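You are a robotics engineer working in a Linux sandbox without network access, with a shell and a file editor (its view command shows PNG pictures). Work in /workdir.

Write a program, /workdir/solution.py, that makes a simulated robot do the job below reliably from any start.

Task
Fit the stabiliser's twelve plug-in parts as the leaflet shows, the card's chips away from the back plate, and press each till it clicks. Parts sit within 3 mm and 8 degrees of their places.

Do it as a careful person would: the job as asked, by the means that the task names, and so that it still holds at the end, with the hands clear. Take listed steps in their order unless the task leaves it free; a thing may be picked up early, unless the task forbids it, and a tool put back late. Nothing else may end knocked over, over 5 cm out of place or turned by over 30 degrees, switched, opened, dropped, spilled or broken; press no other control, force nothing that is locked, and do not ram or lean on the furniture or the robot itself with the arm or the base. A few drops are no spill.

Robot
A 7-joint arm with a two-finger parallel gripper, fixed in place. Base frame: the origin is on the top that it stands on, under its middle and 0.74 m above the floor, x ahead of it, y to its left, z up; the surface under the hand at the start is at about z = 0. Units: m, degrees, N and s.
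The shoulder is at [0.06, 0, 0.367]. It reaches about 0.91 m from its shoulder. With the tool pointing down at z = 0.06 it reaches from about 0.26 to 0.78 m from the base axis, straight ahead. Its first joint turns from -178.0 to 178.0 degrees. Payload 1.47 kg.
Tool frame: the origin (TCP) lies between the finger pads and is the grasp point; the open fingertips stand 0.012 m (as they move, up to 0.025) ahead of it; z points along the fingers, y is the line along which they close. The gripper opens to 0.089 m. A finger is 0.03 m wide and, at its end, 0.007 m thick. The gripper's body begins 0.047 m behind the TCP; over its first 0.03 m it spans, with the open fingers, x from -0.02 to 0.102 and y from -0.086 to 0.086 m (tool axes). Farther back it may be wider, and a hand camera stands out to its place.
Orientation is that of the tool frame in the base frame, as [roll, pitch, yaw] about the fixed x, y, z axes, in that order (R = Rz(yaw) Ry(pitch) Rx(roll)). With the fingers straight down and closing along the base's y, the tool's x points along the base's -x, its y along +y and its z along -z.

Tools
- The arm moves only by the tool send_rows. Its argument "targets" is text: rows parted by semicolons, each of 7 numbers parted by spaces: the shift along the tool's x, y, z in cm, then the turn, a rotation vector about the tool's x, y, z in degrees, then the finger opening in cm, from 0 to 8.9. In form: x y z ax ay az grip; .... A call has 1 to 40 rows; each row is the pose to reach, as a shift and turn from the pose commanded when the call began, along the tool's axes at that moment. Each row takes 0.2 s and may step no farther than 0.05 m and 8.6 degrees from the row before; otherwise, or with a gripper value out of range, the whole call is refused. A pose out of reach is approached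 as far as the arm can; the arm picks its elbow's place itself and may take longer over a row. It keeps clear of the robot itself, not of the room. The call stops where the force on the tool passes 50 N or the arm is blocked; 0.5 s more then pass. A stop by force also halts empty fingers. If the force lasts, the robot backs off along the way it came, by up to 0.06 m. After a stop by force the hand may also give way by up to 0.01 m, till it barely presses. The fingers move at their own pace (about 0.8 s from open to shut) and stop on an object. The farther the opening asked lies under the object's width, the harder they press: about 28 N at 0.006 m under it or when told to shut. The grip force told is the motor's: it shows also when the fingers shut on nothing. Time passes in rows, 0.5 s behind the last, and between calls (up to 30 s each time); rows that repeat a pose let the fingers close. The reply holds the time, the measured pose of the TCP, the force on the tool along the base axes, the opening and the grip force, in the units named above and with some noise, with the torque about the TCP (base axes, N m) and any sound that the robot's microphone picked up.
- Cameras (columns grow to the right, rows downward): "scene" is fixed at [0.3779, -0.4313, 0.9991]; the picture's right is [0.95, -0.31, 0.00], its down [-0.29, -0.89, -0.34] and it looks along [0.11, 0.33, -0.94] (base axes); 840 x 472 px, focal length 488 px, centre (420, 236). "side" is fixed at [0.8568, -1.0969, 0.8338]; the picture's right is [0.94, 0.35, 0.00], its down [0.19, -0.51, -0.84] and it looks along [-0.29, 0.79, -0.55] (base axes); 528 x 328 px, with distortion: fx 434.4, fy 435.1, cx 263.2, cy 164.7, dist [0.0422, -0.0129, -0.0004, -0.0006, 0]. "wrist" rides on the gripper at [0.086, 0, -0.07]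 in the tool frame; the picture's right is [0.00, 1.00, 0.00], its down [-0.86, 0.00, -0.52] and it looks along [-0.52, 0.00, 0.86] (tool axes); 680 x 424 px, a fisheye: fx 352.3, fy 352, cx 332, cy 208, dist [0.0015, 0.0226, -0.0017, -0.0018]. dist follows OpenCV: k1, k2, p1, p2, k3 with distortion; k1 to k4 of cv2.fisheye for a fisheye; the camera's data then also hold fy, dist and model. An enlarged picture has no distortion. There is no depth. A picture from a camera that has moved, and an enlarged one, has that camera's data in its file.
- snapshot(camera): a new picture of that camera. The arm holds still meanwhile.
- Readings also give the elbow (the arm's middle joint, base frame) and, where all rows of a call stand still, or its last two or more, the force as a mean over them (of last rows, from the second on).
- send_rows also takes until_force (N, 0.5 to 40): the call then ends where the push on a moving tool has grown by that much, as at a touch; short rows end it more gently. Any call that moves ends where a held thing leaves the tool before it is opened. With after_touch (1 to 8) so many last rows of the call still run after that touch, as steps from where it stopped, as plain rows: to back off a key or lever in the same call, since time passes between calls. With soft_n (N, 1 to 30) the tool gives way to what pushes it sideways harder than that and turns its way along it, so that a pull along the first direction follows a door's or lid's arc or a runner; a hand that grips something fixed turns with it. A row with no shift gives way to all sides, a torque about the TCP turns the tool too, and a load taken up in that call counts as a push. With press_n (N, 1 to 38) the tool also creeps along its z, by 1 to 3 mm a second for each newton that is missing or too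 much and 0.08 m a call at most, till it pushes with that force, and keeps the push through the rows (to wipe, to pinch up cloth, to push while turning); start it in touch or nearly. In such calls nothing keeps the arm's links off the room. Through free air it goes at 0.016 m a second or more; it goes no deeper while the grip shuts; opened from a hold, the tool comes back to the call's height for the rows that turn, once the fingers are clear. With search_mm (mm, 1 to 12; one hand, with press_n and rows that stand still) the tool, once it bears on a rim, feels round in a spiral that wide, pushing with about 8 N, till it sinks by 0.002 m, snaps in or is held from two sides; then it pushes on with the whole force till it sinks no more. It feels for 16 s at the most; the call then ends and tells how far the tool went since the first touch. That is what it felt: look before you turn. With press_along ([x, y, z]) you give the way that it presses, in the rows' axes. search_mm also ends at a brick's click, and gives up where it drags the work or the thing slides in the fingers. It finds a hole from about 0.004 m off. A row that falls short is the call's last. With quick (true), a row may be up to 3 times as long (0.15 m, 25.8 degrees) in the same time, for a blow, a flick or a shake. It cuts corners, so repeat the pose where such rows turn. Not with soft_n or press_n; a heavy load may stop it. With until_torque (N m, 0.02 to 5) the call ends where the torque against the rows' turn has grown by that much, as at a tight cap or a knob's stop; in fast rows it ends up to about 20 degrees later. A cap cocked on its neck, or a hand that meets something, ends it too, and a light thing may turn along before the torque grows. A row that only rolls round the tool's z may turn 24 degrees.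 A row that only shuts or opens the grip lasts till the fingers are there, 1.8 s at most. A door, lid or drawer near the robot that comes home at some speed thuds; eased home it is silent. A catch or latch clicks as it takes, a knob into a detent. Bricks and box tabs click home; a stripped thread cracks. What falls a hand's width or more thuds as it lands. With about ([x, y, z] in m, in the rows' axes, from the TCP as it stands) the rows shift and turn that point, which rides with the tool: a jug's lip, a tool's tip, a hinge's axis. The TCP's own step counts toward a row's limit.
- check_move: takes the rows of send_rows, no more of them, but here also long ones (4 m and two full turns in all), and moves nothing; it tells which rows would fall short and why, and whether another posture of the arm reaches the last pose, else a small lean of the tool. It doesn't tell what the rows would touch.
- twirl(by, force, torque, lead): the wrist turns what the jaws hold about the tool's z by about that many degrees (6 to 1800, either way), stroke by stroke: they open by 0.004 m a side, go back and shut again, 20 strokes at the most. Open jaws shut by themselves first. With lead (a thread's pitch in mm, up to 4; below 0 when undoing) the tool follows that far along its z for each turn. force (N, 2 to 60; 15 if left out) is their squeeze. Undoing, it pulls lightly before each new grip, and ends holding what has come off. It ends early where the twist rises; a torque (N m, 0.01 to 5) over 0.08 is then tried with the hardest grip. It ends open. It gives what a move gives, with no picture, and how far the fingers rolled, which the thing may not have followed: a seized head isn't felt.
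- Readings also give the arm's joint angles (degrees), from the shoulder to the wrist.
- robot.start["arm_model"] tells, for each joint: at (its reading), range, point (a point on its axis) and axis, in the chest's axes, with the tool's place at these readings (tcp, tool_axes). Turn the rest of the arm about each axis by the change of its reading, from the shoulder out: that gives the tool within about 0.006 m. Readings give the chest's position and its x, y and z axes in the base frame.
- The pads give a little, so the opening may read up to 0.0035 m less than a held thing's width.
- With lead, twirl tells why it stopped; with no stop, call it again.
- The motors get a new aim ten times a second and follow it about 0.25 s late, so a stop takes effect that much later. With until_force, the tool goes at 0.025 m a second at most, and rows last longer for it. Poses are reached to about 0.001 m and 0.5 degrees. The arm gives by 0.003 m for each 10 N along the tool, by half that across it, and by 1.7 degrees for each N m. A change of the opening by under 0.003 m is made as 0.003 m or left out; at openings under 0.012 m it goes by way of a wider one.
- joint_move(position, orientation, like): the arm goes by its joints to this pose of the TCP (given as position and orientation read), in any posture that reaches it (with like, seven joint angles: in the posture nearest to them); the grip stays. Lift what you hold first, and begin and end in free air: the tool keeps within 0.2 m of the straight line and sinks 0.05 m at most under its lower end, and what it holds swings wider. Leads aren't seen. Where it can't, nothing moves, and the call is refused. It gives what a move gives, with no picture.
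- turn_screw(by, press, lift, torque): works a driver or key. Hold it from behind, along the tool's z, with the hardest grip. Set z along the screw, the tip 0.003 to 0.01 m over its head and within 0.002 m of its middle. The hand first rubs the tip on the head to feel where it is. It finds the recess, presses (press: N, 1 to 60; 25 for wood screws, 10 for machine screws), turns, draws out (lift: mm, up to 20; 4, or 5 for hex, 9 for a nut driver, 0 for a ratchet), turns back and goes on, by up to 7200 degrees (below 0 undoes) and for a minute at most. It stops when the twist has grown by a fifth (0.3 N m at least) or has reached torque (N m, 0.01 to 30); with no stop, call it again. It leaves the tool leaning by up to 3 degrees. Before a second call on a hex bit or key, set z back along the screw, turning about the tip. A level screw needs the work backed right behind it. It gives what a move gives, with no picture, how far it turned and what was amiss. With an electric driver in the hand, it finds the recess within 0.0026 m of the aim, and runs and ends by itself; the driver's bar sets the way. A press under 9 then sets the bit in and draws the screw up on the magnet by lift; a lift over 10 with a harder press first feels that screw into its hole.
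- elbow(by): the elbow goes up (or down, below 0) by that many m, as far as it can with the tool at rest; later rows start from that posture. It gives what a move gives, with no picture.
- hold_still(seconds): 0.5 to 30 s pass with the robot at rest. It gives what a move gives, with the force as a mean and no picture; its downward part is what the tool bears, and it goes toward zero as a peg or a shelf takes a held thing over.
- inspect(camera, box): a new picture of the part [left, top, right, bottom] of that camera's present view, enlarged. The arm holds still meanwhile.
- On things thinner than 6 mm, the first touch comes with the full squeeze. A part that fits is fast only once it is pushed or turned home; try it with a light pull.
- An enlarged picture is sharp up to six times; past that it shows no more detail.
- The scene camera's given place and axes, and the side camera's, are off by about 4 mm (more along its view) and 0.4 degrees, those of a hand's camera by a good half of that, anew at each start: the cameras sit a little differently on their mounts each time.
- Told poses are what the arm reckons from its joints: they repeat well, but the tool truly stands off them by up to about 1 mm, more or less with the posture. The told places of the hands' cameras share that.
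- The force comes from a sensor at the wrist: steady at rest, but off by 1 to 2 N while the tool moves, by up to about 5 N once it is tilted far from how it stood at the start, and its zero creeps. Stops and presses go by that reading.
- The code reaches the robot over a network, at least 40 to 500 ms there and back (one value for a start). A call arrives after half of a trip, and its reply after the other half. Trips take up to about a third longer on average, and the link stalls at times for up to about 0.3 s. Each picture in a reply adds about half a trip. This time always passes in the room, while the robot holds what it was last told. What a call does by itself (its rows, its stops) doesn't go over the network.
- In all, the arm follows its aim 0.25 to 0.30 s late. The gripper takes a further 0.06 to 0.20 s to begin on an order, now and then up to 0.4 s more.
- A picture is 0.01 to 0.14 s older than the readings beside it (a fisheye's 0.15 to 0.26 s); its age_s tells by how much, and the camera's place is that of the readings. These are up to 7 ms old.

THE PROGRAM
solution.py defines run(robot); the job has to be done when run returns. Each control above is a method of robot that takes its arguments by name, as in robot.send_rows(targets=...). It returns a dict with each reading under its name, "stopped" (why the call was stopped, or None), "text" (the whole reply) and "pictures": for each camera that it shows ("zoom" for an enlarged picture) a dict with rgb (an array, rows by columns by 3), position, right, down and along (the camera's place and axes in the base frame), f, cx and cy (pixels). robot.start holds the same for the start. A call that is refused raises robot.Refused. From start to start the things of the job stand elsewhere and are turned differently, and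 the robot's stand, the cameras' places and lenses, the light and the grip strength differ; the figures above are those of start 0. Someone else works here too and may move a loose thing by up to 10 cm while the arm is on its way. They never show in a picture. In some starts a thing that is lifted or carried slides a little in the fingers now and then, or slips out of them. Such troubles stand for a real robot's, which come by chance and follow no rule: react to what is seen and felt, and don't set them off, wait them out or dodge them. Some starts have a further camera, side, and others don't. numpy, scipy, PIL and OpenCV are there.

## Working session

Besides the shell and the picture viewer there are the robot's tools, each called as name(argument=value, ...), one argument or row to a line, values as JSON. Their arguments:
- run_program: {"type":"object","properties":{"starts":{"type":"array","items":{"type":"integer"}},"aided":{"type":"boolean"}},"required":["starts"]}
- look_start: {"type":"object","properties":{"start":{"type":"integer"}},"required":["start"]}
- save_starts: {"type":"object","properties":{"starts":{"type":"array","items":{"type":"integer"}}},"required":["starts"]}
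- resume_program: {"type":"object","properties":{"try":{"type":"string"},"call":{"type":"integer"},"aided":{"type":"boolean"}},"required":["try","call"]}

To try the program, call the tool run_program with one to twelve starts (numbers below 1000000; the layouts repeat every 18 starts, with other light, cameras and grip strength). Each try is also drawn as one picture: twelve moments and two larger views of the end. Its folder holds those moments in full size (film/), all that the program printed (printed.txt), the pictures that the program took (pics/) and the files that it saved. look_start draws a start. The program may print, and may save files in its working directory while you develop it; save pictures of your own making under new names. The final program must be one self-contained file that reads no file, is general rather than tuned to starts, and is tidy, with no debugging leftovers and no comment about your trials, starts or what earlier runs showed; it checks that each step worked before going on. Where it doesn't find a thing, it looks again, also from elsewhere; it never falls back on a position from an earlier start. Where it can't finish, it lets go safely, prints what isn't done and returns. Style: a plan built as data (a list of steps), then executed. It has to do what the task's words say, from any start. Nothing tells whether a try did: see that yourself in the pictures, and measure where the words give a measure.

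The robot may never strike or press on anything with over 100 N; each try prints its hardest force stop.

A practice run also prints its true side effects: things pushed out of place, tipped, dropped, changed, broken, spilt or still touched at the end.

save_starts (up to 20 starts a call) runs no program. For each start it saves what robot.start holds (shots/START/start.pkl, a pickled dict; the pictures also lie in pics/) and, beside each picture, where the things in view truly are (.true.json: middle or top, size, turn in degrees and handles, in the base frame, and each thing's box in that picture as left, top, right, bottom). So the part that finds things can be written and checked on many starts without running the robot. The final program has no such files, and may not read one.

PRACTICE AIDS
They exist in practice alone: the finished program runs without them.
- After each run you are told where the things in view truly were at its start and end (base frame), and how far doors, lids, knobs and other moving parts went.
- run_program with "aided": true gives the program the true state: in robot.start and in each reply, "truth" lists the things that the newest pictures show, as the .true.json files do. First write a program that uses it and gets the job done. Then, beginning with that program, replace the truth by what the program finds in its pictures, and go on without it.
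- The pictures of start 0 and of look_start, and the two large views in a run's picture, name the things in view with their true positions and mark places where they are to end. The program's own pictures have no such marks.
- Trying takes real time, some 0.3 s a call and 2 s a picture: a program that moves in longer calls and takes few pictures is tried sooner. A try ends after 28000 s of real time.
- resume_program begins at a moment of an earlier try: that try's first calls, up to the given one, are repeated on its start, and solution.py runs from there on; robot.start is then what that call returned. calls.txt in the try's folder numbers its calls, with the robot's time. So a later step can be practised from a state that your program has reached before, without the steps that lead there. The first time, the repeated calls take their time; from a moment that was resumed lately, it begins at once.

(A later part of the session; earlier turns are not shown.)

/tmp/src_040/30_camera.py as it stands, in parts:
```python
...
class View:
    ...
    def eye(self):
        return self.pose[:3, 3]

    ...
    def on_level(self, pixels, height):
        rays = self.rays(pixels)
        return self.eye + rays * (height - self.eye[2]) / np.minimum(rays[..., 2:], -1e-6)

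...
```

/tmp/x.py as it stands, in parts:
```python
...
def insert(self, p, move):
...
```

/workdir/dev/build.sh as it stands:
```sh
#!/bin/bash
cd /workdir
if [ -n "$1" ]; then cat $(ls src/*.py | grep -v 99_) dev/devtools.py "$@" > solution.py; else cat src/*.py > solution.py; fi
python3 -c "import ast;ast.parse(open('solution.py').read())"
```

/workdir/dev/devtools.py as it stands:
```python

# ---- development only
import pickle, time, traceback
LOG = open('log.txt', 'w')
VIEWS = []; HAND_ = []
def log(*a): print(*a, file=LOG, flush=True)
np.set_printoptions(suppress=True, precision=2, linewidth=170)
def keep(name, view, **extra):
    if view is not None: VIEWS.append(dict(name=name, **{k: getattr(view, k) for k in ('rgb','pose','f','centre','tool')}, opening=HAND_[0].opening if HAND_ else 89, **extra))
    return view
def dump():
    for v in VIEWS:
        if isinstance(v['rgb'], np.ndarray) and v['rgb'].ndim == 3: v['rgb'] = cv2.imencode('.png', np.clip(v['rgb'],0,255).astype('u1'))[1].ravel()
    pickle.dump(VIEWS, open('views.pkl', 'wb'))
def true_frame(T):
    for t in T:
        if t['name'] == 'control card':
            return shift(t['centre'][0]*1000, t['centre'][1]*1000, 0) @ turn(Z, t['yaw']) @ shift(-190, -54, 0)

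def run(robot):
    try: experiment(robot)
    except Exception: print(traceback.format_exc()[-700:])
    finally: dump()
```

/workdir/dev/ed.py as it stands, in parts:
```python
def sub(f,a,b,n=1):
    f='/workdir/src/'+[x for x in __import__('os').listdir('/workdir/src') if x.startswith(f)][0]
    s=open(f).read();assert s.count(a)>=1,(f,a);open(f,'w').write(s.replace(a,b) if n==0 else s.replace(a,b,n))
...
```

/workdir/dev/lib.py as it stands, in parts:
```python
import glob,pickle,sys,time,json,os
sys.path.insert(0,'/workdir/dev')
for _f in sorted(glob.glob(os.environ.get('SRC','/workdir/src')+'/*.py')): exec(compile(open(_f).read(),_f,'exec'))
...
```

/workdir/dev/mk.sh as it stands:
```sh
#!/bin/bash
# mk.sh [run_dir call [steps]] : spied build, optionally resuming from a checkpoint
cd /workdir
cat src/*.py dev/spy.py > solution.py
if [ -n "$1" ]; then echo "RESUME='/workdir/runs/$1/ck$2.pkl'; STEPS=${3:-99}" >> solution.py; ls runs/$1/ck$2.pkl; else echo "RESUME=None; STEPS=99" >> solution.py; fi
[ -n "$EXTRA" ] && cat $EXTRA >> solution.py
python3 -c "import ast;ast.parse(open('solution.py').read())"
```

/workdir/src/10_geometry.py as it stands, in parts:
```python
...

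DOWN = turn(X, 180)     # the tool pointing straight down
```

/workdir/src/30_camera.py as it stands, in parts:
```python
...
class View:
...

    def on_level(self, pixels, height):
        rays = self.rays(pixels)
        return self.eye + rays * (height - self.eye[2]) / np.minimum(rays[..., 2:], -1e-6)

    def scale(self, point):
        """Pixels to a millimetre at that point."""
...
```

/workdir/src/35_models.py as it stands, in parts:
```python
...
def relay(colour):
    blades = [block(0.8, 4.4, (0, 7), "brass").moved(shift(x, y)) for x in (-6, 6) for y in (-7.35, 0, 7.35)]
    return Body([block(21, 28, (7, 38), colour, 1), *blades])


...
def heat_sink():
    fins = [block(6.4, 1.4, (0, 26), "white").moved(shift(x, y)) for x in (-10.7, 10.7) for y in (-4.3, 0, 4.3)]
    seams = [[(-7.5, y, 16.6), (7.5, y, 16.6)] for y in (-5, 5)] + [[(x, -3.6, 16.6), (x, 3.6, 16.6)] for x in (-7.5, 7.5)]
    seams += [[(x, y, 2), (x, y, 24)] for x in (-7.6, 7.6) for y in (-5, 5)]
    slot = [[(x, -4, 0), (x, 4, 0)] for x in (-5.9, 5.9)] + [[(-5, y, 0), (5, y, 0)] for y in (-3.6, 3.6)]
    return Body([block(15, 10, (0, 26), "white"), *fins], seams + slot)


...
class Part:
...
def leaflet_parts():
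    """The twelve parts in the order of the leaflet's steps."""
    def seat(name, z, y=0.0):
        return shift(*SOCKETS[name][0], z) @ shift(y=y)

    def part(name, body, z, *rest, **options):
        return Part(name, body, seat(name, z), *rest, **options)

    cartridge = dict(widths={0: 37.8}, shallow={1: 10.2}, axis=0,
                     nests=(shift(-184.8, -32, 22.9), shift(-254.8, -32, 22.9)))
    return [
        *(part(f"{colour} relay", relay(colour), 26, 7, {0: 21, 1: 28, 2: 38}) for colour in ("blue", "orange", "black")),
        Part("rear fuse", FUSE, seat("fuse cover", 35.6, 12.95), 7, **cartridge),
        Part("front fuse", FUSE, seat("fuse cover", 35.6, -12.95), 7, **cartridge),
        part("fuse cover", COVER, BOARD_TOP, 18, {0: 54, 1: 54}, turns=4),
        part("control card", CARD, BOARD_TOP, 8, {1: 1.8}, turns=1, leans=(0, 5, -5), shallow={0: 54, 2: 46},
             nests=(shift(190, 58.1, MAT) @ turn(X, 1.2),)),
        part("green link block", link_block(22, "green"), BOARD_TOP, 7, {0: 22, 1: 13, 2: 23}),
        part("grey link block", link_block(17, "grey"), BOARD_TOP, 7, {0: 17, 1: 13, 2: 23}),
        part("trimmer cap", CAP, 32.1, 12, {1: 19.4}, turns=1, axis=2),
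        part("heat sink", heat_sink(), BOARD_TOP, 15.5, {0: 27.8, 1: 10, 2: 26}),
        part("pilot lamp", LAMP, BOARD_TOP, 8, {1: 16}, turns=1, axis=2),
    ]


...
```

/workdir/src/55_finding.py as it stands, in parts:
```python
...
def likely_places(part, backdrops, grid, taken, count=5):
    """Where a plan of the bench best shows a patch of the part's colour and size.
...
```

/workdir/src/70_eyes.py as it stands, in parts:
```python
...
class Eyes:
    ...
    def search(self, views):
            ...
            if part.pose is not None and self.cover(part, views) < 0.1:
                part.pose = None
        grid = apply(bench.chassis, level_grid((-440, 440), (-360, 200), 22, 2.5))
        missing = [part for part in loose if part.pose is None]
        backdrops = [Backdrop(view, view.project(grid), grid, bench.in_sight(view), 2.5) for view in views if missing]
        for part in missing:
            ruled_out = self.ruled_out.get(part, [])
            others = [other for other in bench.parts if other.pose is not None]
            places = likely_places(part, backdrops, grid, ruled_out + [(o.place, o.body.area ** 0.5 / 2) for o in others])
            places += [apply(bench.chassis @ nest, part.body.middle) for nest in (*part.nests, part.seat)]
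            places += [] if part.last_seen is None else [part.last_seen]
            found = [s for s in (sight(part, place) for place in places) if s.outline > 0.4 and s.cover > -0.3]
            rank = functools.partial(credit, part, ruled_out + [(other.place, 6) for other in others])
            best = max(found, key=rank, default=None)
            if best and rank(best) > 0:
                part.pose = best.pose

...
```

```bash
cd /workdir; cat dev/ed.py; python3 - <<'E'
import sys
sys.path.insert(0,'/workdir/dev')
from ed import *
sub('35','''    seams = [[(-7.5, y, 16.6), (7.5, y, 16.6)] for y in (-5, 5)] + [[(x, -3.6, 16.6), (x, 3.6, 16.6)] for x in (-7.5, 7.5)]
''','''    seams = [[(-7.5, y, 16.6), (7.5, y, 16.6)] for y in (-5, 5)]
    seams += [[(x, -3.6, 16.6), (x, 3.6, 16.6)] for x in (-7.5, 7.5)]
''')
sub('35','''        *(part(f"{colour} relay", relay(colour), 26, 7, {0: 21, 1: 28, 2: 38}) for colour in ("blue", "orange", "black")),
''','''        *(part(f"{colour} relay", relay(colour), 26, 7, {0: 21, 1: 28, 2: 38})
          for colour in ("blue", "orange", "black")),
''')
sub('70','''            places = likely_places(part, backdrops, grid, ruled_out + [(o.place, o.body.area ** 0.5 / 2) for o in others])
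''','''            occupied = [(other.place, other.body.area ** 0.5 / 2) for other in others]
            places = likely_places(part, backdrops, grid, ruled_out + occupied)
''')
sub('30','''    def on_level(self, pixels, height):
        rays = self.rays(pixels)
        return self.eye + rays * (height - self.eye[2]) / np.minimum(rays[..., 2:], -1e-6)

''','')
sub('10','''


DOWN = turn''','''

DOWN = turn''')
E
grep -n "on_level" dev/*.py | head; cat src/*.py | awk 'BEGIN{n=0} /^$/{n++; next} {if(n>=3) print NR": "n" blanks before: "$0; n=0}'; cat src/*.py | grep -n -B3 -A3 "^# -----" | cut -c1-100 | grep -v "^--$" | head -150
```

```text
def sub(f,a,b,n=1):
    f='/workdir/src/'+[x for x in __import__('os').listdir('/workdir/src') if x.startswith(f)][0]
    s=open(f).read();assert s.count(a)>=1,(f,a);open(f,'w').write(s.replace(a,b) if n==0 else s.replace(a,b,n))
def between(f,a,b,new):
    f='/workdir/src/'+[x for x in __import__('os').listdir('/workdir/src') if x.startswith(f)][0]
    s=open(f).read();i=s.index(a);j=s.index(b,i) if b else len(s);open(f,'w').write(s[:i]+new+s[j:])
2172: 3 blanks before: # --------------------------------------------------------------------------- the job
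13-from scipy.spatial import ConvexHull
14-from scipy.spatial.transform import Rotation
15-
16:# --------------------------------------------------------------------------- geometry
17-
18-X, Y, Z = np.eye(3)
19-
69-
70-DOWN = turn(X, 180)     # the tool pointing straight down
71-
72:# --------------------------------------------------------------------------- the arm
73-
74-ARM_RADIUS = 70
75-LEAST_ELBOW = 29    # the elbow is kept bent at least that far
162-        return np.stack(forearm + [(wrist + flange) / 2], 1)
163-
164-
165:# --------------------------------------------------------------------------- pictures
166-
167-
168-def camera_pose(picture):
213-    return np.array([lens["cx"], lens["cy"]]) + lens["f"] * p[..., :2] * (reach / radius)[..., N
214-
215-
216:# --------------------------------------------------------------------------- colours
217-
218-HUES = {    # hue, its spread, and the weakest and strongest tint that count as the colour
219-    "blue": (183, 12, 0.35, 1.6), "orange": (1, 7, 0.56, 1.8), "red": (-27, 7, 0.45, 1.9),
255-    like = np.max([likeness(tint(rgb) - share * WOOD_TINT, colour) for share in shares], 0)
256-    return like * np.clip((70 - rgb.mean(-1)) / 20, 0, 1) if colour == "black" else like
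257-
258:# --------------------------------------------------------------------------- solids
259-
260-
261-class Solid:
370-    return distance, colour, normal
371-
372-
373:# --------------------------------------------------------------------------- the stabiliser
374-# The chassis frame lies on the table under the chassis's middle, y towards the back plate.
375-
376-MAT = 11.0          # top of the job board
527-    ]
528-
529-
530:# --------------------------------------------------------------------------- the gripper
531-
532-PAD_WIDTH, PAD_LENGTH = 30, 30
533-HAND = Body([block(40, 130, (-80, -47), "robot"), block((20, 102), 64, (-100, -47), "robot"),
555-POLE = Body(placed([turned([(38, 100), (38, 1000)], "robot")], -103, 163))      # the arm avoids
556-ARM_PIECE = Body([block(160, 160, 160, "robot", 40)])
557-
558:# --------------------------------------------------------------------------- fitting models to 
559-
560-
561-@dataclass
715-        return pivot @ twist(x) @ inv(pivot) @ T
716-    return freedom
717-
718:# --------------------------------------------------------------------------- finding the chassi
719-
720-PLAN_TINTS = {"green": (-0.15, 0.5), "mat": (0, 0.14), "wood": (0.4, 0.05), "": (0.4, 0.05),
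721-              "yellow": (0.7, 0.4), "brass": (0.5, 0.2)}
798-    fits = [agreement([replace(e, view=seen(x, i))], board(x, i)) for i, e in enumerate(sets)]
799-    return chassis @ twist(x[:6]), twist(x[6:12]), min(fits)
800-
801:# --------------------------------------------------------------------------- clearance
802-
803-
804-def cloud(body, spacing):
877-    def arm_gap(self, arm, joints):
878-        return self.headroom(arm.balls(joints), ARM_RADIUS).min(1) - ARM_RADIUS
879-
880:# --------------------------------------------------------------------------- finding a part
881-
882-RESTS = np.array([np.eye(4), turn(X, 180), turn(X, 90), turn(X, -90), turn(Y, 90), turn(Y, -90)]
883-
1119-
1120-    return max(map(attempt, range(0, 14, 2)), key=lambda found: found[0])[1]
1121-
1122:# --------------------------------------------------------------------------- driving the robot
1123-
1124-
1125-class Trouble(Exception):
1340-                                                 for point in np.linspace(a, b, 4)]
1341-        return view
1342-
1343:# --------------------------------------------------------------------------- what stands where
1344-
1345-
1346-def ball(point, radius):
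1425-        """All that a view may show: (body, pose) pairs."""
1426-        return [*self.scenery(), (STAND, np.eye(4)), (POLE, np.eye(4)), *self.placed_parts(with
1427-
1428:# --------------------------------------------------------------------------- looking
1429-
1430-
1431-class Eyes:
1698-        return [part for part in self.bench.exposed()
1699-                if not (self.shows_seated(part, [view]) or self.seated(part, from_here=False))]
1700-
1701:# --------------------------------------------------------------------------- choosing a grasp
1702-
1703-HOVER = 45      # how far over a grasp the tool comes and goes
1704-SHORT = 5       # how far over its seat a part may be let go, to be pressed home with the finge
1966-    slopes = np.abs(poses[:, 2, axis])
1967-    return slopes < slopes.min() + 0.05
1968-
1969:# --------------------------------------------------------------------------- handling the part
1970-
1971-
1972-def over(tool, height):
2169-
2170-
2171-
2172:# --------------------------------------------------------------------------- the job
2173-
2174-
2175-def make_plan(fitter, parts):
```

```bash
cd /workdir; python3 - <<'E'
import glob
for i,f in enumerate(sorted(glob.glob('src/*.py'))):
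    s=open(f).read().strip('\n')+'\n'
    open(f,'w').write(s if i==0 else '\n\n'+s)
E
dev/build.sh; awk 'length>120' solution.py | wc -l;  awk 'BEGIN{n=0} /^$/{n++; next} {if(n>=3) print NR": "n" blanks before: "$0; n=0}' solution.py; cat dev/spy.py; cat dev/show.sh; dev/mk.sh
```

```text
0

# ---- development only: logging and checkpoints around the real program
import pickle, time, traceback, os
LIMIT = 3
LOG = open('log.txt', 'w'); CALLS = open('spy.txt', 'w')
np.set_printoptions(suppress=True, precision=1, linewidth=200)
class S: n = 0; t = 0; truth = None; F = None; views = []; last = None; sightings = []; bad = 0
def log(*a): print(f'{S.n:4d}', *a, file=LOG, flush=True)
class Spy:
    def __init__(self, robot): self._r = robot; self.start = robot.start; self.Refused = robot.Refused
    def __getattr__(self, name):
        def call(**k):
            S.n += 1
            if S.bad > LIMIT or time.time() - S.t > 3000: raise RuntimeError('dev limit')
            try: r = getattr(self._r, name)(**k)
            except self.Refused as e: log('REFUSED', name, e); raise
            if 'truth' in r: S.truth = r['truth']
            S.last = r
            if 'position' not in r: print(S.n, name, k, file=CALLS, flush=True); return r
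            o = {a: b for a, b in k.items() if a not in ('targets', 'press_along', 'position', 'orientation', 'like')}
            line = f"{name} {k['targets'].count(';')+1 if 'targets' in k else ''} {o} t={r.get('time_s')} p={np.array(r['position'])*1000} F={r['wrist_force']} w={r['width']*1000:.1f}/{r['grip_force']} {r.get('heard','')} {str(r['stopped'] or '').split('; the comm')[0]} {r.get('the tool went since the first touch','')}"
            print(S.n, line, 'q=%s' % np.round(r['joint angles']).astype(int), file=CALLS, flush=True)
            if 'heard' in r or 'press_n' in k or (r['stopped'] and 'until_force' not in k): log('   *', line[line.index(' F='):].replace('stopped in row 8: it sank and bears again, or is held from two sides', 'sank'))
            return r
        return call
def spy(cls, name, after=None, before=None):
    f = getattr(cls, name)
    def g(self, *a, **k):
        b = before(self, *a, **k) if before else None
        r = f(self, *a, **k)
        if after: after(self, r, b, *a, **k)
        return r
    setattr(cls, name, g)
def true_place(part, near):
    if not S.truth: return ''
    c = [np.array(t['centre']) * 1000 for t in S.truth if t['name'] == part.name or 'cartr' in t['name'] and part.name.endswith('fuse')]
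    return 'truth-est %s' % (min(c, key=lambda p: np.linalg.norm(p - near)) - near) if c else ''
def local(p): return apply(inv(S.F.bench.chassis), p)
_refine = refine
def refine(*a, **k):
    S.sighting = _refine(*a, **k); S.sightings.append(S.sighting); return S.sighting
_identify = identify
def identify(part, views, near, bench):
    s = _identify(part, views, near, bench)
    if views[0].tool is not None: S.ident = getattr(S, 'ident', []) + ['%.2f/%.2f/%.2f' % (s.outline, s.merit, s.cover)]
    return s
def checkpoint(F, part):
    h = F.hand
    pickle.dump(dict(n=S.n, err=h.camera_error, gains=h.gains, told=h.told_mount, arm=h.arm.__dict__, aim=h.aim, grip=h.grip, chassis=F.bench.chassis,
                     lenses={k: {a: (b if a != 'rgb' else np.zeros(b.shape[:2] + (0,))) for a, b in v.items()} for k, v in h.lenses.items()},
                     parts=[(p.pose, p.fitted) for p in F.bench.parts]), open(f'ck{S.n}.pkl', 'wb'))
def _study(self, r, b, part, *a):
    S.bad += not r
    log(' study', r, S.ident, 'at', local(part.place), 'up', (part.pose[2, :3] * 10).round().astype(int), true_place(part, part.place)); S.ident = []
S.ident = []
spy(Eyes, 'locate', before=lambda self, part: (checkpoint(S.F, part), log(part.name.upper(), 'real %d' % (time.time() - S.t)), setattr(S, 'ident', [])))
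spy(Eyes, 'study', _study)
spy(Eyes, 'survey', lambda self, r, b: log(' survey; missing', [p.name for p in self.bench.parts if p.pose is None]))
spy(Eyes, 'sweep', lambda self, r, b: log(' sweep; missing', [p.name for p in self.bench.parts if p.pose is None]))
def _lean(T): return round(np.degrees(np.arccos(np.clip(-T[2, 2], -1, 1))) * np.sign(T[2, 0] + 1e-3))
spy(Planner, 'nudge', lambda self, r, b, p: log(' nudge', local(apply(r[0], [0, 0, tip(0)])), r[1] @ S.F.bench.chassis[:3, :3]))
spy(Planner, 'next_move', lambda self, m, b, p: m and log(' move', m.kind, 'cost %.1f' % m.cost, 'w', m.width, round(m.take_opening - m.width), round(m.leave_opening - m.width),
    'lean', _lean(p.pose @ m.spin @ m.grasp), _lean(m.target @ m.grasp), 'tip', apply(m.grasp, [0, 0, tip(m.width)])))
spy(Eyes, 'glance', lambda self, r, b, p: log(' glance %.2f' % S.sighting.outline, p.place - b), lambda self, p: p.place)
spy(Fitter, 'pick', lambda self, r, b, p, m: log(' picked %.1f %.0fN' % (self.hand.opening, self.hand.squeeze)))
def _in_hand(self, r, b, p, held):
    m = p.body.middle
    log(' in hand', apply(r, m) - apply(held, m), true_place(p, apply(self.hand.pose @ r, m)))
spy(Hand, 'swing', lambda self, r, b, t, j, *a: log(' swing', r, b.round(), '->', self.joints.round()) if not r or np.abs(j - self.joints).max() > 10 else None, lambda self, *a: self.joints)
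def _glide(self, target, q, *a):
    flips = np.abs(q[:, 5]).min() < 12 and np.abs(q[:, 4]).max() > 25
    try: _g(self, target, q, *a)
    except FellShort: log(' glide short', flips, q[0].round(), '->', q[-1].round(), self.joints.round()); raise
    if flips: log(' flip', 'ok' if np.abs(q[-1] - self.joints).max() < 40 else 'astray', q[0].round(), '->', q[-1].round(), self.joints.round())
_g = Hand.glide; Hand.glide = _glide
spy(Eyes, 'in_hand', _in_hand, lambda *a: len(S.sightings))
spy(Eyes, 'socket', lambda self, r, b, p, held: log(' socket', untwist(inv(self.bench.chassis) @ r)))
spy(Eyes, 'seated', lambda self, r, b, p, **k: log(' seated', r, '%.2f' % S.sighting.outline, untwist(inv(p.pose) @ S.sighting.pose), true_place(p, p.place)))
spy(Fitter, 'release', before=lambda self, p, o: log(' release; off seat' if np.linalg.norm(local((self.hand.pose @ self.held)[:3, 3]) - p.seat[:3, 3]) < 30 else ' release; at',
    local((self.hand.pose @ self.held)[:3, 3]) - p.seat[:3, 3], self.hand.force))
spy(Fitter, 'confirm', lambda *a: setattr(S, 'bad', 0))
spy(Fitter, 'press_home', before=lambda self, p: log(' press home'))
_print = print
def print(*a, **k):
    if 'file' not in k: log('SAID', *a); S.bad += 1
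    _print(*a, **k)
_init = Fitter.__init__
def init(self, robot, parts):
    if RESUME:
        c = pickle.load(open(RESUME, 'rb')); robot.start = dict(robot.start, pictures=c['lenses']); S.n = c['n']
    _init(self, robot, parts); S.F = self
    if RESUME:
        h = self.hand; h.camera_error, h.gains, h.told_mount, h.aim, h.grip = c['err'], c['gains'], c['told'], c['aim'], c['grip']; h.arm.__dict__.update(c['arm'])
        for p, (T, f) in zip(parts, c['parts']): p.pose, p.fitted = T, f
        self.bench.set_chassis(c['chassis'])
Fitter.__init__ = init
ONLY = None
def lenient(action):
    def f():
        try: action()
        except RuntimeError as e:
            if time.time() - S.t > 3000: raise
            log('GAVE UP'); S.bad = 0; S.F.let_go(action.args[0])
    return f
_plan = make_plan
def make_plan(fitter, parts):
    plan = _plan(fitter, parts)
    if ONLY: plan = plan[:2] + [plan[2 + i] for i in ONLY] + plan[14:]
    if RESUME: plan = [s for s in plan[2:] if not any(p.fitted and p.name in s[0] for p in parts)]
    if ONLY: plan = [(n, lenient(a)) for n, a in plan]
    return plan[:STEPS]
_run = run
def run(robot):
    S.t = time.time(); import signal; signal.alarm(3100)
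    try: _run(Spy(robot))
    except Exception as e: log(traceback.format_exc() if 'dev limit' not in str(e) else e); _print(traceback.format_exc()[-200:])
    log('END real %d' % (time.time() - S.t))
#!/bin/bash
# show.sh RUN... : the logs' essentials, one line per part
for r in "$@"; do for d in /workdir/runs/$r*; do echo "== $(basename $d)"; python3 - $d/log.txt <<'P'
import sys,re
line='';name=None
for l in open(sys.argv[1]):
    l=l.rstrip();n=l[:4].strip();t=l[5:]
    m=re.match(r'([A-Z ]+) real (\d+)',t)
    if m:
        if m.group(1)!=name: print(line);name=m.group(1);line=f'{n} {name.lower()}:'
        if name=='END': line+=' '+m.group(2)
    elif t.startswith(' move'): line+=' '+t.split()[1][:2].upper()+t.split()[3]
    elif t.startswith('   *'): line+=' snap' if 'snap' in t else ' ['+t[t.index(' w=')+3:].strip()+']' if 'stopped' in t or 'left' in t else ' p'
    elif t.startswith(' nudge'): line+=f' ({n} NUDGE)'
    elif t.startswith(' press home'): line+=' tip'
    elif t.startswith((' flip',' glide')): line+=' F' if 'flip ok' in t else f' ({n} {t[:13].strip()})'
    elif t.startswith('SAID Not done'): pass
    elif t.startswith('SAID'): line+=f' <{n} {t[5:].split(": ")[-1]}>'
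    elif 'False' in t: line+=f' ({n} {t.split()[0]} no)'
    elif t.startswith((' survey',' sweep')): line+=' '+t.replace('; missing []','').strip()
    elif t.startswith('REFUSED'): line+=f' ({n} refused)'
    elif t.startswith(' swing'): line+=f' ({n} swing off)'
    elif t.startswith(' in hand'):
        v=[float(x) for g in re.findall(r'\[([^\]]*)\]',t) for x in g.split()]
        if max(map(abs,v))>2: line+=f' ({n}{t})'
    elif 'Error' in l or 'limit' in l: line+=' !! '+l
print(line)
P
done; done
```

run_program(
  starts=[213,214,215,216,217,218,219,220],
)

```text
start 213: the program ran to its end; ended at 1194 s after 690 calls; force stops 0; side effects: none; picture: runs/047_start213/film.png
truly, at the start (base frame, m): blue relay middle [0.219, 0.386, 0.022], turned 105.0 degrees; orange relay middle [0.257, 0.442, 0.022], turned 52.0 degrees; black relay middle [0.319, 0.446, 0.022], turned 45.0 degrees; cartridge fuse middle [0.305, 0.29, 0.023], turned 0.0 degrees; cartridge fuse middle [0.235, 0.29, 0.023], turned 0.0 degrees; fuse cover middle [0.322, 0.204, 0.023], turned 0.0 degrees; control card middle [0.68, 0.376, 0.034], turned 0.0 degrees; green link block middle [0.698, 0.452, 0.018], turned 140.0 degrees; grey link block middle [0.646, 0.128, 0.012], turned 37.0 degrees; pilot lamp middle [0.382, 0.198, 0.019], turned 174.0 degrees; heat sink middle [0.592, 0.195, 0.016], turned -176.0 degrees; trimmer cap middle [0.65, 0.217, 0.019], turned -46.0 degrees; stabiliser chassis middle [0.49, 0.322, 0.036], turned 0.0 degrees; stabiliser leaflet middle [0.49, 0.58, 0.133], turned 0.0 degrees; stabiliser job board middle [0.49, 0.31, 0.011], turned 0.0 degrees
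truly, at the end (base frame, m): blue relay middle [0.405, 0.326, 0.045], turned -180.0 degrees; orange relay middle [0.452, 0.327, 0.045], turned 0.0 degrees; black relay middle [0.499, 0.327, 0.045], turned 0.0 degrees; cartridge fuse middle [0.418, 0.275, 0.036], turned 180.0 degrees; cartridge fuse middle [0.418, 0.249, 0.036], turned 180.0 degrees; fuse cover middle [0.418, 0.262, 0.035], turned 90.0 degrees; control card middle [0.562, 0.329, 0.046], turned 0.0 degrees; green link block middle [0.485, 0.25, 0.035], turned 180.0 degrees; grey link block middle [0.532, 0.25, 0.035], turned 0.0 degrees; pilot lamp middle [0.482, 0.285, 0.036], turned -148.0 degrees; heat sink middle [0.532, 0.29, 0.036], turned 0.0 degrees; trimmer cap middle [0.58, 0.26, 0.041], turned 37.0 degrees
All twelve parts are fitted.

start 214: the program ran to its end; ended at 1471 s after 754 calls; force stops 1, the hardest at 50 N; side effects: none; picture: runs/047_start214/film.png
truly, at the start (base frame, m): blue relay middle [0.207, 0.347, 0.022], turned 11.0 degrees; orange relay middle [0.411, 0.148, 0.022], turned 49.0 degrees; black relay middle [0.333, 0.315, 0.022], turned 97.0 degrees; cartridge fuse middle [0.305, 0.24, 0.023], turned 0.0 degrees; cartridge fuse middle [0.235, 0.24, 0.023], turned 0.0 degrees; fuse cover middle [0.321, 0.157, 0.023], turned 31.0 degrees; control card middle [0.68, 0.326, 0.034], turned 0.0 degrees; green link block middle [0.618, 0.426, 0.012], turned 179.0 degrees; grey link block middle [0.734, 0.387, 0.018], turned -159.0 degrees; pilot lamp middle [0.749, 0.289, 0.019], turned 69.0 degrees; heat sink middle [0.62, 0.143, 0.016], turned 40.0 degrees; trimmer cap middle [0.729, 0.229, 0.019], turned 107.0 degrees; stabiliser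 chassis middle [0.49, 0.272, 0.036], turned 0.0 degrees; stabiliser leaflet middle [0.49, 0.53, 0.133], turned 0.0 degrees; stabiliser job board middle [0.49, 0.26, 0.011], turned 0.0 degrees
truly, at the end (base frame, m): blue relay middle [0.405, 0.276, 0.045], turned 0.0 degrees; orange relay middle [0.452, 0.276, 0.045], turned 179.0 degrees; black relay middle [0.499, 0.276, 0.045], turned 0.0 degrees; cartridge fuse middle [0.418, 0.225, 0.037], turned 0.0 degrees; cartridge fuse middle [0.418, 0.199, 0.037], turned 180.0 degrees; fuse cover middle [0.418, 0.212, 0.035], turned 90.0 degrees; control card middle [0.562, 0.279, 0.046], turned 0.0 degrees; green link block middle [0.485, 0.2, 0.035], turned 0.0 degrees; grey link block middle [0.532, 0.2, 0.035], turned 0.0 degrees; pilot lamp middle [0.482, 0.235, 0.036], turned 94.0 degrees; heat sink middle [0.532, 0.24, 0.036], turned -180.0 degrees; trimmer cap middle [0.58, 0.21, 0.041], turned 63.0 degrees
orange relay: it slipped out of the fingers
green link block: it slipped out of the fingers
All twelve parts are fitted.

start 215: the program ran to its end; ended at 1473 s after 774 calls; force stops 0; side effects: none; picture: runs/047_start215/film.png
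truly, at the start (base frame, m): blue relay middle [0.121, 0.415, 0.022], turned 168.0 degrees; orange relay middle [0.118, 0.351, 0.022], turned 48.0 degrees; black relay middle [0.206, 0.404, 0.022], turned 146.0 degrees; cartridge fuse middle [0.205, 0.29, 0.023], turned 0.0 degrees; cartridge fuse middle [0.135, 0.29, 0.023], turned 0.0 degrees; fuse cover middle [0.219, 0.188, 0.023], turned -24.0 degrees; control card middle [0.58, 0.376, 0.034], turned 0.0 degrees; green link block middle [0.491, 0.453, 0.018], turned 69.0 degrees; grey link block middle [0.584, 0.237, 0.018], turned 133.0 degrees; pilot lamp middle [0.66, 0.277, 0.019], turned -56.0 degrees; heat sink middle [0.551, 0.171, 0.016], turned -164.0 degrees; trimmer cap middle [0.664, 0.407, 0.019], turned -26.0 degrees; stabiliser chassis middle [0.39, 0.322, 0.036], turned 0.0 degrees; stabiliser job board middle [0.39, 0.31, 0.011], turned 0.0 degrees; stabiliser leaflet middle [0.39, 0.58, 0.133], turned 0.0 degrees
truly, at the end (base frame, m): blue relay middle [0.305, 0.326, 0.045], turned -180.0 degrees; orange relay middle [0.352, 0.326, 0.045], turned -1.0 degrees; black relay middle [0.399, 0.326, 0.045], turned 1.0 degrees; cartridge fuse middle [0.318, 0.275, 0.036], turned 0.0 degrees; cartridge fuse middle [0.318, 0.249, 0.036], turned 180.0 degrees; fuse cover middle [0.318, 0.262, 0.035], turned 90.0 degrees; control card middle [0.462, 0.329, 0.046], turned 0.0 degrees; green link block middle [0.385, 0.25, 0.035], turned 0.0 degrees; grey link block middle [0.432, 0.25, 0.035], turned -180.0 degrees; pilot lamp middle [0.382, 0.285, 0.036], turned 142.0 degrees; heat sink middle [0.432, 0.29, 0.036], turned 0.0 degrees; trimmer cap middle [0.48, 0.26, 0.041], turned -13.0 degrees
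blue relay: it slipped out of the fingers
orange relay: the fingers did not close on it
green link block: it slipped out of the fingers
All twelve parts are fitted.

start 216: the program ran to its end; ended at 1304 s after 649 calls; force stops 0; side effects: none; picture: runs/047_start216/film.png
truly, at the start (base frame, m): blue relay middle [0.442, 0.187, 0.022], turned 33.0 degrees; orange relay middle [0.343, -0.02, 0.022], turned 61.0 degrees; black relay middle [0.486, 0.152, 0.022], turned 28.0 degrees; cartridge fuse middle [0.385, 0.025, 0.023], turned -45.0 degrees; cartridge fuse middle [0.336, 0.074, 0.023], turned -45.0 degrees; fuse cover middle [0.318, -0.09, 0.023], turned 93.0 degrees; control card middle [0.712, -0.179, 0.034], turned -45.0 degrees; green link block middle [0.645, -0.004, 0.018], turned -33.0 degrees; grey link block middle [0.683, -0.289, 0.018], turned -125.0 degrees; pilot lamp middle [0.565, -0.273, 0.019], turned -105.0 degrees; heat sink middle [0.511, -0.232, 0.016], turned 57.0 degrees; trimmer cap middle [0.771, -0.23, 0.019], turned 14.0 degrees; stabiliser chassis middle [0.539, -0.083, 0.036], turned -45.0 degrees; stabiliser job board middle [0.53, -0.092, 0.011], turned -45.0 degrees; stabiliser leaflet middle [0.721, 0.099, 0.133], turned -45.0 degrees
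truly, at the end (base frame, m): blue relay middle [0.482, -0.02, 0.045], turned -45.0 degrees; orange relay middle [0.515, -0.054, 0.045], turned -45.0 degrees; black relay middle [0.548, -0.087, 0.045], turned -45.0 degrees; cartridge fuse middle [0.455, -0.066, 0.036], turned 135.0 degrees; cartridge fuse middle [0.436, -0.084, 0.036], turned 135.0 degrees; fuse cover middle [0.446, -0.075, 0.035], turned 135.0 degrees; control card middle [0.594, -0.13, 0.046], turned -45.0 degrees; green link block middle [0.484, -0.131, 0.035], turned 135.0 degrees; grey link block middle [0.518, -0.164, 0.035], turned 135.0 degrees; pilot lamp middle [0.507, -0.104, 0.036], turned -127.0 degrees; heat sink middle [0.546, -0.136, 0.036], turned 135.0 degrees; trimmer cap middle [0.559, -0.191, 0.041], turned 159.0 degrees
black relay: the fingers met something on their way down
All twelve parts are fitted.

start 217: the program ran to its end; ended at 1305 s after 704 calls; force stops 0; side effects: none; picture: runs/047_start217/film.png
truly, at the start (base frame, m): blue relay middle [0.424, 0.12, 0.022], turned 22.0 degrees; orange relay middle [0.425, 0.046, 0.022], turned 20.0 degrees; black relay middle [0.65, -0.081, 0.022], turned 21.0 degrees; cartridge fuse middle [0.385, -0.046, 0.023], turned -45.0 degrees; cartridge fuse middle [0.336, 0.004, 0.023], turned -45.0 degrees; fuse cover middle [0.32, -0.066, 0.023], turned 33.0 degrees; control card middle [0.712, -0.25, 0.034], turned -45.0 degrees; green link block middle [0.75, -0.237, 0.018], turned -166.0 degrees; grey link block middle [0.488, -0.316, 0.018], turned -64.0 degrees; pilot lamp middle [0.675, -0.371, 0.019], turned -144.0 degrees; heat sink middle [0.778, -0.302, 0.016], turned -173.0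 degrees; trimmer cap middle [0.725, -0.31, 0.019], turned 69.0 degrees; stabiliser chassis middle [0.539, -0.154, 0.036], turned -45.0 degrees; stabiliser job board middle [0.53, -0.163, 0.011], turned -45.0 degrees
truly, at the end (base frame, m): blue relay middle [0.482, -0.091, 0.045], turned 135.0 degrees; orange relay middle [0.515, -0.124, 0.045], turned 135.0 degrees; black relay middle [0.549, -0.158, 0.045], turned -46.0 degrees; cartridge fuse middle [0.437, -0.155, 0.036], turned -45.0 degrees; cartridge fuse middle [0.455, -0.137, 0.036], turned -45.0 degrees; fuse cover middle [0.446, -0.146, 0.035], turned 45.0 degrees; control card middle [0.595, -0.2, 0.046], turned -45.0 degrees; green link block middle [0.485, -0.202, 0.035], turned 135.0 degrees; grey link block middle [0.518, -0.235, 0.035], turned 135.0 degrees; pilot lamp middle [0.507, -0.175, 0.036], turned 37.0 degrees; heat sink middle [0.546, -0.207, 0.036], turned -45.0 degrees; trimmer cap middle [0.559, -0.262, 0.041], turned -169.0 degrees
control card: it slipped out of the fingers
All twelve parts are fitted.

start 218: the program ran to its end; ended at 1138 s after 655 calls; force stops 0; side effects: none; picture: runs/047_start218/film.png
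truly, at the start (base frame, m): blue relay middle [0.302, 0.194, 0.022], turned -152.0 degrees; orange relay middle [0.1, 0.424, 0.022], turned 120.0 degrees; black relay middle [0.213, 0.398, 0.022], turned 171.0 degrees; cartridge fuse middle [0.205, 0.29, 0.023], turned 0.0 degrees; cartridge fuse middle [0.135, 0.29, 0.023], turned 0.0 degrees; fuse cover middle [0.168, 0.232, 0.023], turned 168.0 degrees; control card middle [0.58, 0.376, 0.034], turned 0.0 degrees; green link block middle [0.6, 0.302, 0.018], turned -71.0 degrees; grey link block middle [0.556, 0.164, 0.018], turned -160.0 degrees; pilot lamp middle [0.621, 0.256, 0.019], turned 67.0 degrees; heat sink middle [0.584, 0.197, 0.016], turned -9.0 degrees; trimmer cap middle [0.679, 0.261, 0.019], turned -149.0 degrees; stabiliser leaflet middle [0.39, 0.58, 0.133], turned 0.0 degrees; stabiliser chassis middle [0.39, 0.322, 0.036], turned 0.0 degrees; stabiliser job board middle [0.39, 0.31, 0.011], turned 0.0 degrees
truly, at the end (base frame, m): blue relay middle [0.305, 0.326, 0.045], turned -180.0 degrees; orange relay middle [0.352, 0.325, 0.045], turned 0.0 degrees; black relay middle [0.399, 0.326, 0.045], turned -180.0 degrees; cartridge fuse middle [0.318, 0.275, 0.036], turned 180.0 degrees; cartridge fuse middle [0.318, 0.249, 0.036], turned 0.0 degrees; fuse cover middle [0.318, 0.262, 0.035], turned -90.0 degrees; control card middle [0.462, 0.329, 0.047], turned 0.0 degrees; green link block middle [0.385, 0.25, 0.035], turned 0.0 degrees; grey link block middle [0.432, 0.25, 0.035], turned 0.0 degrees; pilot lamp middle [0.382, 0.285, 0.036], turned 72.0 degrees; heat sink middle [0.432, 0.29, 0.036], turned 180.0 degrees; trimmer cap middle [0.48, 0.26, 0.041], turned -12.0 degrees
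green link block: it slipped out of the fingers
grey link block: it slipped out of the fingers
All twelve parts are fitted.

start 219: the program ran to its end; ended at 1153 s after 659 calls; force stops 1, the hardest at 50 N; side effects: none; picture: runs/047_start219/film.png
truly, at the start (base frame, m): blue relay middle [0.272, 0.199, 0.022], turned 9.0 degrees; orange relay middle [0.215, 0.301, 0.022], turned 78.0 degrees; black relay middle [0.46, 0.408, 0.022], turned 86.0 degrees; cartridge fuse middle [0.255, 0.24, 0.023], turned 0.0 degrees; cartridge fuse middle [0.185, 0.24, 0.023], turned 0.0 degrees; fuse cover middle [0.231, 0.135, 0.023], turned -64.0 degrees; control card middle [0.63, 0.326, 0.034], turned 0.0 degrees; green link block middle [0.592, 0.378, 0.018], turned 58.0 degrees; grey link block middle [0.695, 0.327, 0.018], turned -47.0 degrees; pilot lamp middle [0.64, 0.174, 0.019], turned -126.0 degrees; heat sink middle [0.632, 0.115, 0.016], turned 152.0 degrees; trimmer cap middle [0.665, 0.375, 0.019], turned 114.0 degrees; stabiliser job board middle [0.44, 0.26, 0.011], turned 0.0 degrees; stabiliser chassis middle [0.44, 0.272, 0.036], turned 0.0 degrees
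truly, at the end (base frame, m): blue relay middle [0.355, 0.276, 0.045], turned 180.0 degrees; orange relay middle [0.402, 0.276, 0.045], turned 180.0 degrees; black relay middle [0.449, 0.276, 0.045], turned 0.0 degrees; cartridge fuse middle [0.368, 0.199, 0.036], turned 180.0 degrees; cartridge fuse middle [0.369, 0.225, 0.036], turned 0.0 degrees; fuse cover middle [0.368, 0.212, 0.035], turned -90.0 degrees; control card middle [0.512, 0.279, 0.046], turned 0.0 degrees; green link block middle [0.435, 0.2, 0.035], turned 0.0 degrees; grey link block middle [0.482, 0.2, 0.035], turned 0.0 degrees; pilot lamp middle [0.432, 0.235, 0.036], turned 125.0 degrees; heat sink middle [0.482, 0.24, 0.036], turned 180.0 degrees; trimmer cap middle [0.53, 0.21, 0.041], turned 9.0 degrees
All twelve parts are fitted.

start 220: the program ran to its end; ended at 1113 s after 653 calls; force stops 1, the hardest at 50 N; side effects: none; picture: runs/047_start220/film.png
truly, at the start (base frame, m): blue relay middle [0.408, 0.151, 0.022], turned 51.0 degrees; orange relay middle [0.25, 0.27, 0.022], turned 102.0 degrees; black relay middle [0.339, 0.343, 0.022], turned 76.0 degrees; cartridge fuse middle [0.305, 0.24, 0.023], turned 0.0 degrees; cartridge fuse middle [0.235, 0.24, 0.023], turned 0.0 degrees; fuse cover middle [0.3, 0.168, 0.023], turned 0.0 degrees; control card middle [0.68, 0.326, 0.034], turned 0.0 degrees; green link block middle [0.571, 0.395, 0.018], turned -20.0 degrees; grey link block middle [0.769, 0.367, 0.018], turned 91.0 degrees; pilot lamp middle [0.638, 0.082, 0.008], turned -124.0 degrees; heat sink middle [0.585, 0.145, 0.016], turned 11.0 degrees; trimmer cap middle [0.721, 0.288, 0.019], turned 140.0 degrees; stabiliser job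 board middle [0.49, 0.26, 0.011], turned 0.0 degrees; stabiliser chassis middle [0.49, 0.272, 0.036], turned 0.0 degrees
truly, at the end (base frame, m): blue relay middle [0.405, 0.275, 0.045], turned 0.0 degrees; orange relay middle [0.452, 0.276, 0.045], turned 0.0 degrees; black relay middle [0.499, 0.276, 0.045], turned -180.0 degrees; cartridge fuse middle [0.418, 0.225, 0.037], turned 0.0 degrees; cartridge fuse middle [0.419, 0.199, 0.036], turned 0.0 degrees; fuse cover middle [0.418, 0.212, 0.035], turned 90.0 degrees; control card middle [0.562, 0.279, 0.046], turned 0.0 degrees; green link block middle [0.485, 0.2, 0.035], turned 180.0 degrees; grey link block middle [0.532, 0.2, 0.035], turned 0.0 degrees; pilot lamp middle [0.482, 0.235, 0.036], turned -121.0 degrees; heat sink middle [0.532, 0.24, 0.036], turned -180.0 degrees; trimmer cap middle [0.58, 0.21, 0.041], turned -104.0 degrees
All twelve parts are fitted.
```

```bash
cd /workdir; dev/show.sh 047 | cut -c1-220
```

```text
== 047_start213
 F F survey
44 blue relay: UP6.4 (53 flip astray) F SE0.2 p p p snap p p
115 orange relay: UP6.3 F F SE0.2 snap
174 black relay: LY11.4 UP6.3 F F SE0.2 snap
248 rear fuse: SE4.7 p snap p
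282 front fuse: SE4.9 p snap p
316 fuse cover: SE0.8 p snap p
352 control card: SE1.8 p snap p
382 green link block: LY15.9 UP8.5 SE0.2 snap
459 grey link block: LY18.1 UP8.0 F F SE0.1 p snap p
541 trimmer cap: SE1.3 p snap p
572 heat sink: UP13.2 (590 flip astray) F SE1.0 snap
625 pilot lamp: UP8.5 SE1.0 snap <690 All twelve parts are fitted.>
690 end: 817
== 047_start214
 F F survey
42 blue relay: UP6.3 (61 flip astray) F SE0.2 snap
100 orange relay: UP9.5 F [0.0/17.9  stopped in row 5: the held thing left the tool] <116 it slipped out of the fingers> survey UP7.2 F F SE0.2 snap
179 black relay: UP8.2 F F SE0.2 snap
233 rear fuse: SE4.9 p snap p
261 front fuse: SE5.6 p snap p
292 fuse cover: SE0.9 p p snap p
325 control card: SE1.3 p snap p
356 green link block: MO18.9 (378 flip astray) LY15.2 UP6.6 [0.0/18.9  stopped in row 12: the held thing left the tool] <426 it slipped out of the fingers> survey LY15.2 UP6.6 SE0.2 p snap p
509 grey link block: LY15.8 UP8.5 F F SE0.1 p snap p
589 trimmer cap: SE1.4 p snap p
619 heat sink: UP11.2 SE1.0 snap
672 pilot lamp: LY15.4 UP7.9 F F SE1.0 p snap p <754 All twelve parts are fitted.>
754 end: 917
== 047_start215
 survey
41 blue relay: LY11.4 UP6.3 F F SE0.2 [0.0/20.0  stopped in row 6: the held thing left the tool] <100 it slipped out of the fingers> survey UP8.0 F (133 flip astray) (133 swing no) F SE0.2 snap
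169 orange relay: UP6.5 <182 the fingers did not close on it> (191 study no) survey UP7.3 F F SE0.2 snap
262 black relay: UP9.0 UP12.3 F F SE0.2 p p p p snap p
345 rear fuse: SE5.1 p snap p
377 front fuse: SE5.4 p snap p
407 fuse cover: SE2.1 p p snap p
442 control card: SE1.3 p snap p p
476 green link block: LY14.7 [0.0/20.8  stopped in row 23: the held thing left the tool] <494 it slipped out of the fingers> survey UP8.4 SE0.2 snap
557 grey link block: UP9.3 SE0.1 p snap p
610 trimmer cap: SE1.9 snap
638 heat sink: UP11.6 SE1.0 p p snap p p
691 pilot lamp: LY13.1 UP8.1 F F SE1.0 p snap p <774 All twelve parts are fitted.>
774 end: 946
== 047_start216
 F F survey
45 blue relay: UP6.4 F F SE0.2 snap
103 orange relay: UP6.9 SE0.2 snap
155 black relay: UP8.5 <167 the fingers met something on their way down> UP9.1 SE0.2 snap
222 rear fuse: SE5.2 p snap p
255 front fuse: SE6.0 p snap p
287 fuse cover: SE1.4 p snap p
320 control card: SE1.3 p snap p
348 green link block: LY15.2 UP8.6 SE0.2 p snap p
425 grey link block: UP10.5 F SE0.1 p snap p
478 trimmer cap: SE2.6 snap
508 heat sink: LY14.9 UP6.2 F F SE0.8 p snap p p
587 pilot lamp: UP9.3 SE1.0 p snap p <649 All twelve parts are fitted.>
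649 end: 832
== 047_start217
 F F survey
43 blue relay: UP6.7 F F SE0.2 snap
99 orange relay: UP7.0 (116 flip astray) F SE0.2 snap
153 black relay: UP12.8 SE0.2 snap
213 rear fuse: SE6.3 p p p p tip snap p
251 front fuse: SE5.1 p p p p tip snap p p p p
291 fuse cover: SE1.5 p snap p
324 control card: SE1.3 [0.0/22.5  stopped in row 1: the held thing left the tool] <341 it slipped out of the fingers> survey LY14.1 SE10.0 p snap p
416 green link block: UP11.2 SE0.2 p snap p
471 grey link block: UP8.7 SE0.1 p snap p
531 trimmer cap: SE2.6 snap
558 heat sink: LY17.2 (567 flip astray) F UP6.4 SE0.9 p p p snap p p
638 pilot lamp: UP8.7 (648 refused) (649 swing no) F SE1.0 p snap p <704 All twelve parts are fitted.>
704 end: 885
== 047_start218
 survey
41 blue relay: UP6.5 SE0.2 snap
97 orange relay: UP6.5 F F SE0.2 snap
151 black relay: UP8.9 SE0.2 p snap p p
208 rear fuse: SE5.0 p snap p
239 front fuse: SE5.3 p snap p
267 fuse cover: SE2.6 p p snap p
301 control card: SE1.3 p snap p
335 green link block: UP12.5 F SE0.2 [0.0/21.1  stopped in row 9: the held thing left the tool] <375 it slipped out of the fingers> survey SE0.4 p snap p
418 grey link block: UP12.5 SE0.1 [0.0/23.0  stopped in row 5: the held thing left the tool] <461 it slipped out of the fingers> survey SE0.1 p snap p
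504 trimmer cap: SE1.3 snap
532 heat sink: UP10.6 SE0.8 snap
591 pilot lamp: UP8.5 (599 flip astray) F SE1.0 snap <655 All twelve parts are fitted.>
655 end: 793
== 047_start219
 survey
44 blue relay: (46 swing off) UP6.4 SE0.2 snap
98 orange relay: LY11.5 UP6.3 F F SE0.2 snap
171 black relay: UP10.4 SE0.2 snap
230 rear fuse: UP8.2 SE4.5 p [38.1/23.6  stopped in row 4: the force on the tool passed its limit at 50 N (the readings are from after the stop)] p p tip snap p
300 front fuse: SE5.5 snap
327 fuse cover: (334 swing off) (336 study no) survey SE3.9 p snap p
375 control card: SE1.3 p snap p
407 green link block: UP8.9 SE0.2 snap
461 grey link block: UP10.9 SE0.1 p snap p
520 trimmer cap: SE1.6 p snap p
549 heat sink: UP12.5 SE0.9 p p snap p p
603 pilot lamp: UP10.9 SE1.0 snap <659 All twelve parts are fitted.>
659 end: 794
== 047_start220
 F F survey
43 blue relay: UP10.4 F F SE0.2 snap
99 orange relay: (101 swing off) UP7.0 (107 flip astray) (107 swing no) F SE0.2 snap
158 black relay: UP7.1 (166 flip astray) F SE0.2 snap
215 rear fuse: SE4.9 p snap p
247 front fuse: SE6.0 p p p p tip snap p
284 fuse cover: SE1.2 snap p
313 control card: SE1.3 p snap p
344 green link block: LY17.0 UP8.7 SE0.2 snap
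425 grey link block: LY16.4 F UP8.6 SE0.1 p snap p
503 trimmer cap: SE2.4 p snap p
532 heat sink: UP10.1 SE0.8 p snap p
593 pilot lamp: UP11.3 SE1.0 snap <653 All twelve parts are fitted.>
653 end: 767
```

```bash
cd /workdir; for s in 214 219 220; do echo == $s; n=$(grep -n "passed its limit" runs/047_start$s/spy.txt | cut -d: -f1); for k in $n; do sed -n "$((k-4)),$((k+4))p" runs/047_start$s/spy.txt | cut -c1-260; done; done
```

```text
== 214
283 inspect {'camera': 'wrist', 'box': [175, 88, 475, 394]}
284 send_rows 3 {'until_force': 5} t=549.9 p=[418.  195.8  70.3] F=[0.7, 0.7, 0.6] w=38.1/23.6    q=[ 29  21   0 141   0  17 118]
285 send_rows 10 {'until_force': 9} t=552.3 p=[419.  196.2  63.9] F=[0.0, 0.1, 0.9] w=38.1/23.6  stopped in row 8: the force on the tool changed by as much as was asked  q=[ 29  23   0 141   1  16 118]
286 send_rows 4 {'press_n': 7.8} t=553.9 p=[418.9 196.1  63.8] F=[0.0, -0.7, 8.4] w=38.1/23.6    q=[ 29  23   0 141   1  16 118]
287 send_rows 6 {'press_n': 14.3} t=555.8 p=[417.7 196.   60.8] F=[1.3, 0.8, 1.2] w=38.1/23.9 snap stopped in row 6: the force on the tool passed its limit at 50 N (the readings are from after the stop)  q=[ 29  23   0 141   1  15 118]
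288 send_rows 5 {'press_n': 1} t=557.6 p=[417.7 196.   60.8] F=[1.4, 0.8, 0.0] w=38.1/23.4    q=[ 29  23   0 141   1  15 118]
289 send_rows 2 {} t=559.2 p=[417.7 196.   60.8] F=[0.5, 0.7, 0.7] w=53.9/0.1    q=[ 29  23   0 141   1  15 118]
290 send_rows 5 {} t=561.0 p=[416.6 195.6 105.3] F=[0.6, 0.7, 0.8] w=53.9/0.0    q=[ 29  15   0 143   1  22 118]
291 hold_still  {'seconds': 0.5} t=562.3 p=[417.  195.9 105.4] F=[0.7, 0.7, 0.9] w=53.9/0.0    q=[ 29  15   0 143   1  22 118]
== 219
283 send_rows 2 {} t=526.3 p=[366.7 223.7  69.1] F=[0.0, -0.2, -0.8] w=38.1/23.5    q=[ 34  19   1 146  -2  15 -52]
284 send_rows 2 {} t=527.4 p=[366.5 222.7  69.9] F=[0.2, -0.4, -0.7] w=38.1/23.6    q=[ 35  18   1 147  -2  15 -52]
285 send_rows 10 {'until_force': 9} t=529.9 p=[367.5 224.1  61.9] F=[-0.1, 0.3, 0.0] w=38.1/24.1  stopped in row 9: the force on the tool changed by as much as was asked  q=[ 35  20   1 146  -3  13 -52]
286 send_rows 4 {'press_n': 7.8} t=531.4 p=[367.4 223.9  61.8] F=[-0.3, -0.1, 8.1] w=38.1/24.6    q=[ 34  20   1 147  -3  13 -52]
287 send_rows 6 {'press_n': 14.3} t=532.9 p=[366.8 223.9  59.3] F=[1.1, 0.3, -1.2] w=38.1/23.6  stopped in row 4: the force on the tool passed its limit at 50 N (the readings are from after the stop)  q=[ 34  21   2 147  -2  13 -52]
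288 send_rows 8 {'press_n': 26} t=535.2 p=[367.  223.8  59.2] F=[-2.9, -3.3, 30.2] w=38.1/23.9    q=[ 33  21   2 147  -2  12 -53]
289 send_rows 5 {'press_n': 1} t=536.9 p=[367.  223.9  59.3] F=[0.7, -0.2, -0.5] w=38.1/23.9    q=[ 34  21   2 146  -3  13 -52]
290 send_rows 2 {} t=538.4 p=[366.7 224.   59.3] F=[0.2, -0.5, -0.7] w=54.1/0.1    q=[ 34  21   2 147  -3  12 -52]
291 send_rows 5 {} t=540.1 p=[365.8 223.1 103.4] F=[0.3, -0.4, -0.8] w=54.1/0.0    q=[ 33  11   3 148  -2  20 -53]
== 220
238 send_rows 2 {} t=423.3 p=[418.4 225.4  71.3] F=[0.5, -0.4, -0.2] w=38.0/28.2    q=[ 27  23   4 138  -5  19 -54]
239 send_rows 2 {} t=424.4 p=[418.5 225.2  69.8] F=[0.4, -0.5, 0.1] w=38.0/27.9    q=[ 27  23   4 138  -6  19 -54]
240 send_rows 10 {'until_force': 9} t=426.7 p=[419.5 225.4  64.3] F=[0.3, -0.3, 1.1] w=38.0/27.8  stopped in row 9: the force on the tool changed by as much as was asked  q=[ 28  24   4 138  -6  18 -53]
241 send_rows 4 {'press_n': 7.8} t=428.1 p=[419.5 225.3  64.3] F=[-0.1, -0.2, 8.5] w=38.0/28.3    q=[ 27  24   4 138  -5  18 -54]
242 send_rows 6 {'press_n': 14.3} t=430.2 p=[418.5 225.6  60.4] F=[0.8, 0.1, 0.4] w=38.0/27.6 snap stopped in row 6: the force on the tool passed its limit at 50 N (the readings are from after the stop)  q=[ 27  25   4 138  -5  17 -54]
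243 send_rows 5 {'press_n': 1} t=431.8 p=[418.5 225.6  60.4] F=[-0.2, -0.5, 3.3] w=38.0/27.8    q=[ 27  25   4 138  -5  17 -54]
244 send_rows 2 {} t=433.1 p=[418.4 225.6  59.5] F=[0.4, -0.7, 0.2] w=54.0/0.1    q=[ 27  25   4 138  -6  17 -54]
245 send_rows 5 {} t=434.7 p=[418.1 225.1 105.1] F=[0.5, -0.5, 0.0] w=54.0/0.0    q=[ 25  17   6 139  -4  24 -55]
246 hold_still  {'seconds': 0.5} t=435.8 p=[418.4 225.2 104.9] F=[0.6, -0.6, 0.2] w=54.0/0.0    q=[ 25  17   6 139  -4  24 -55]
```

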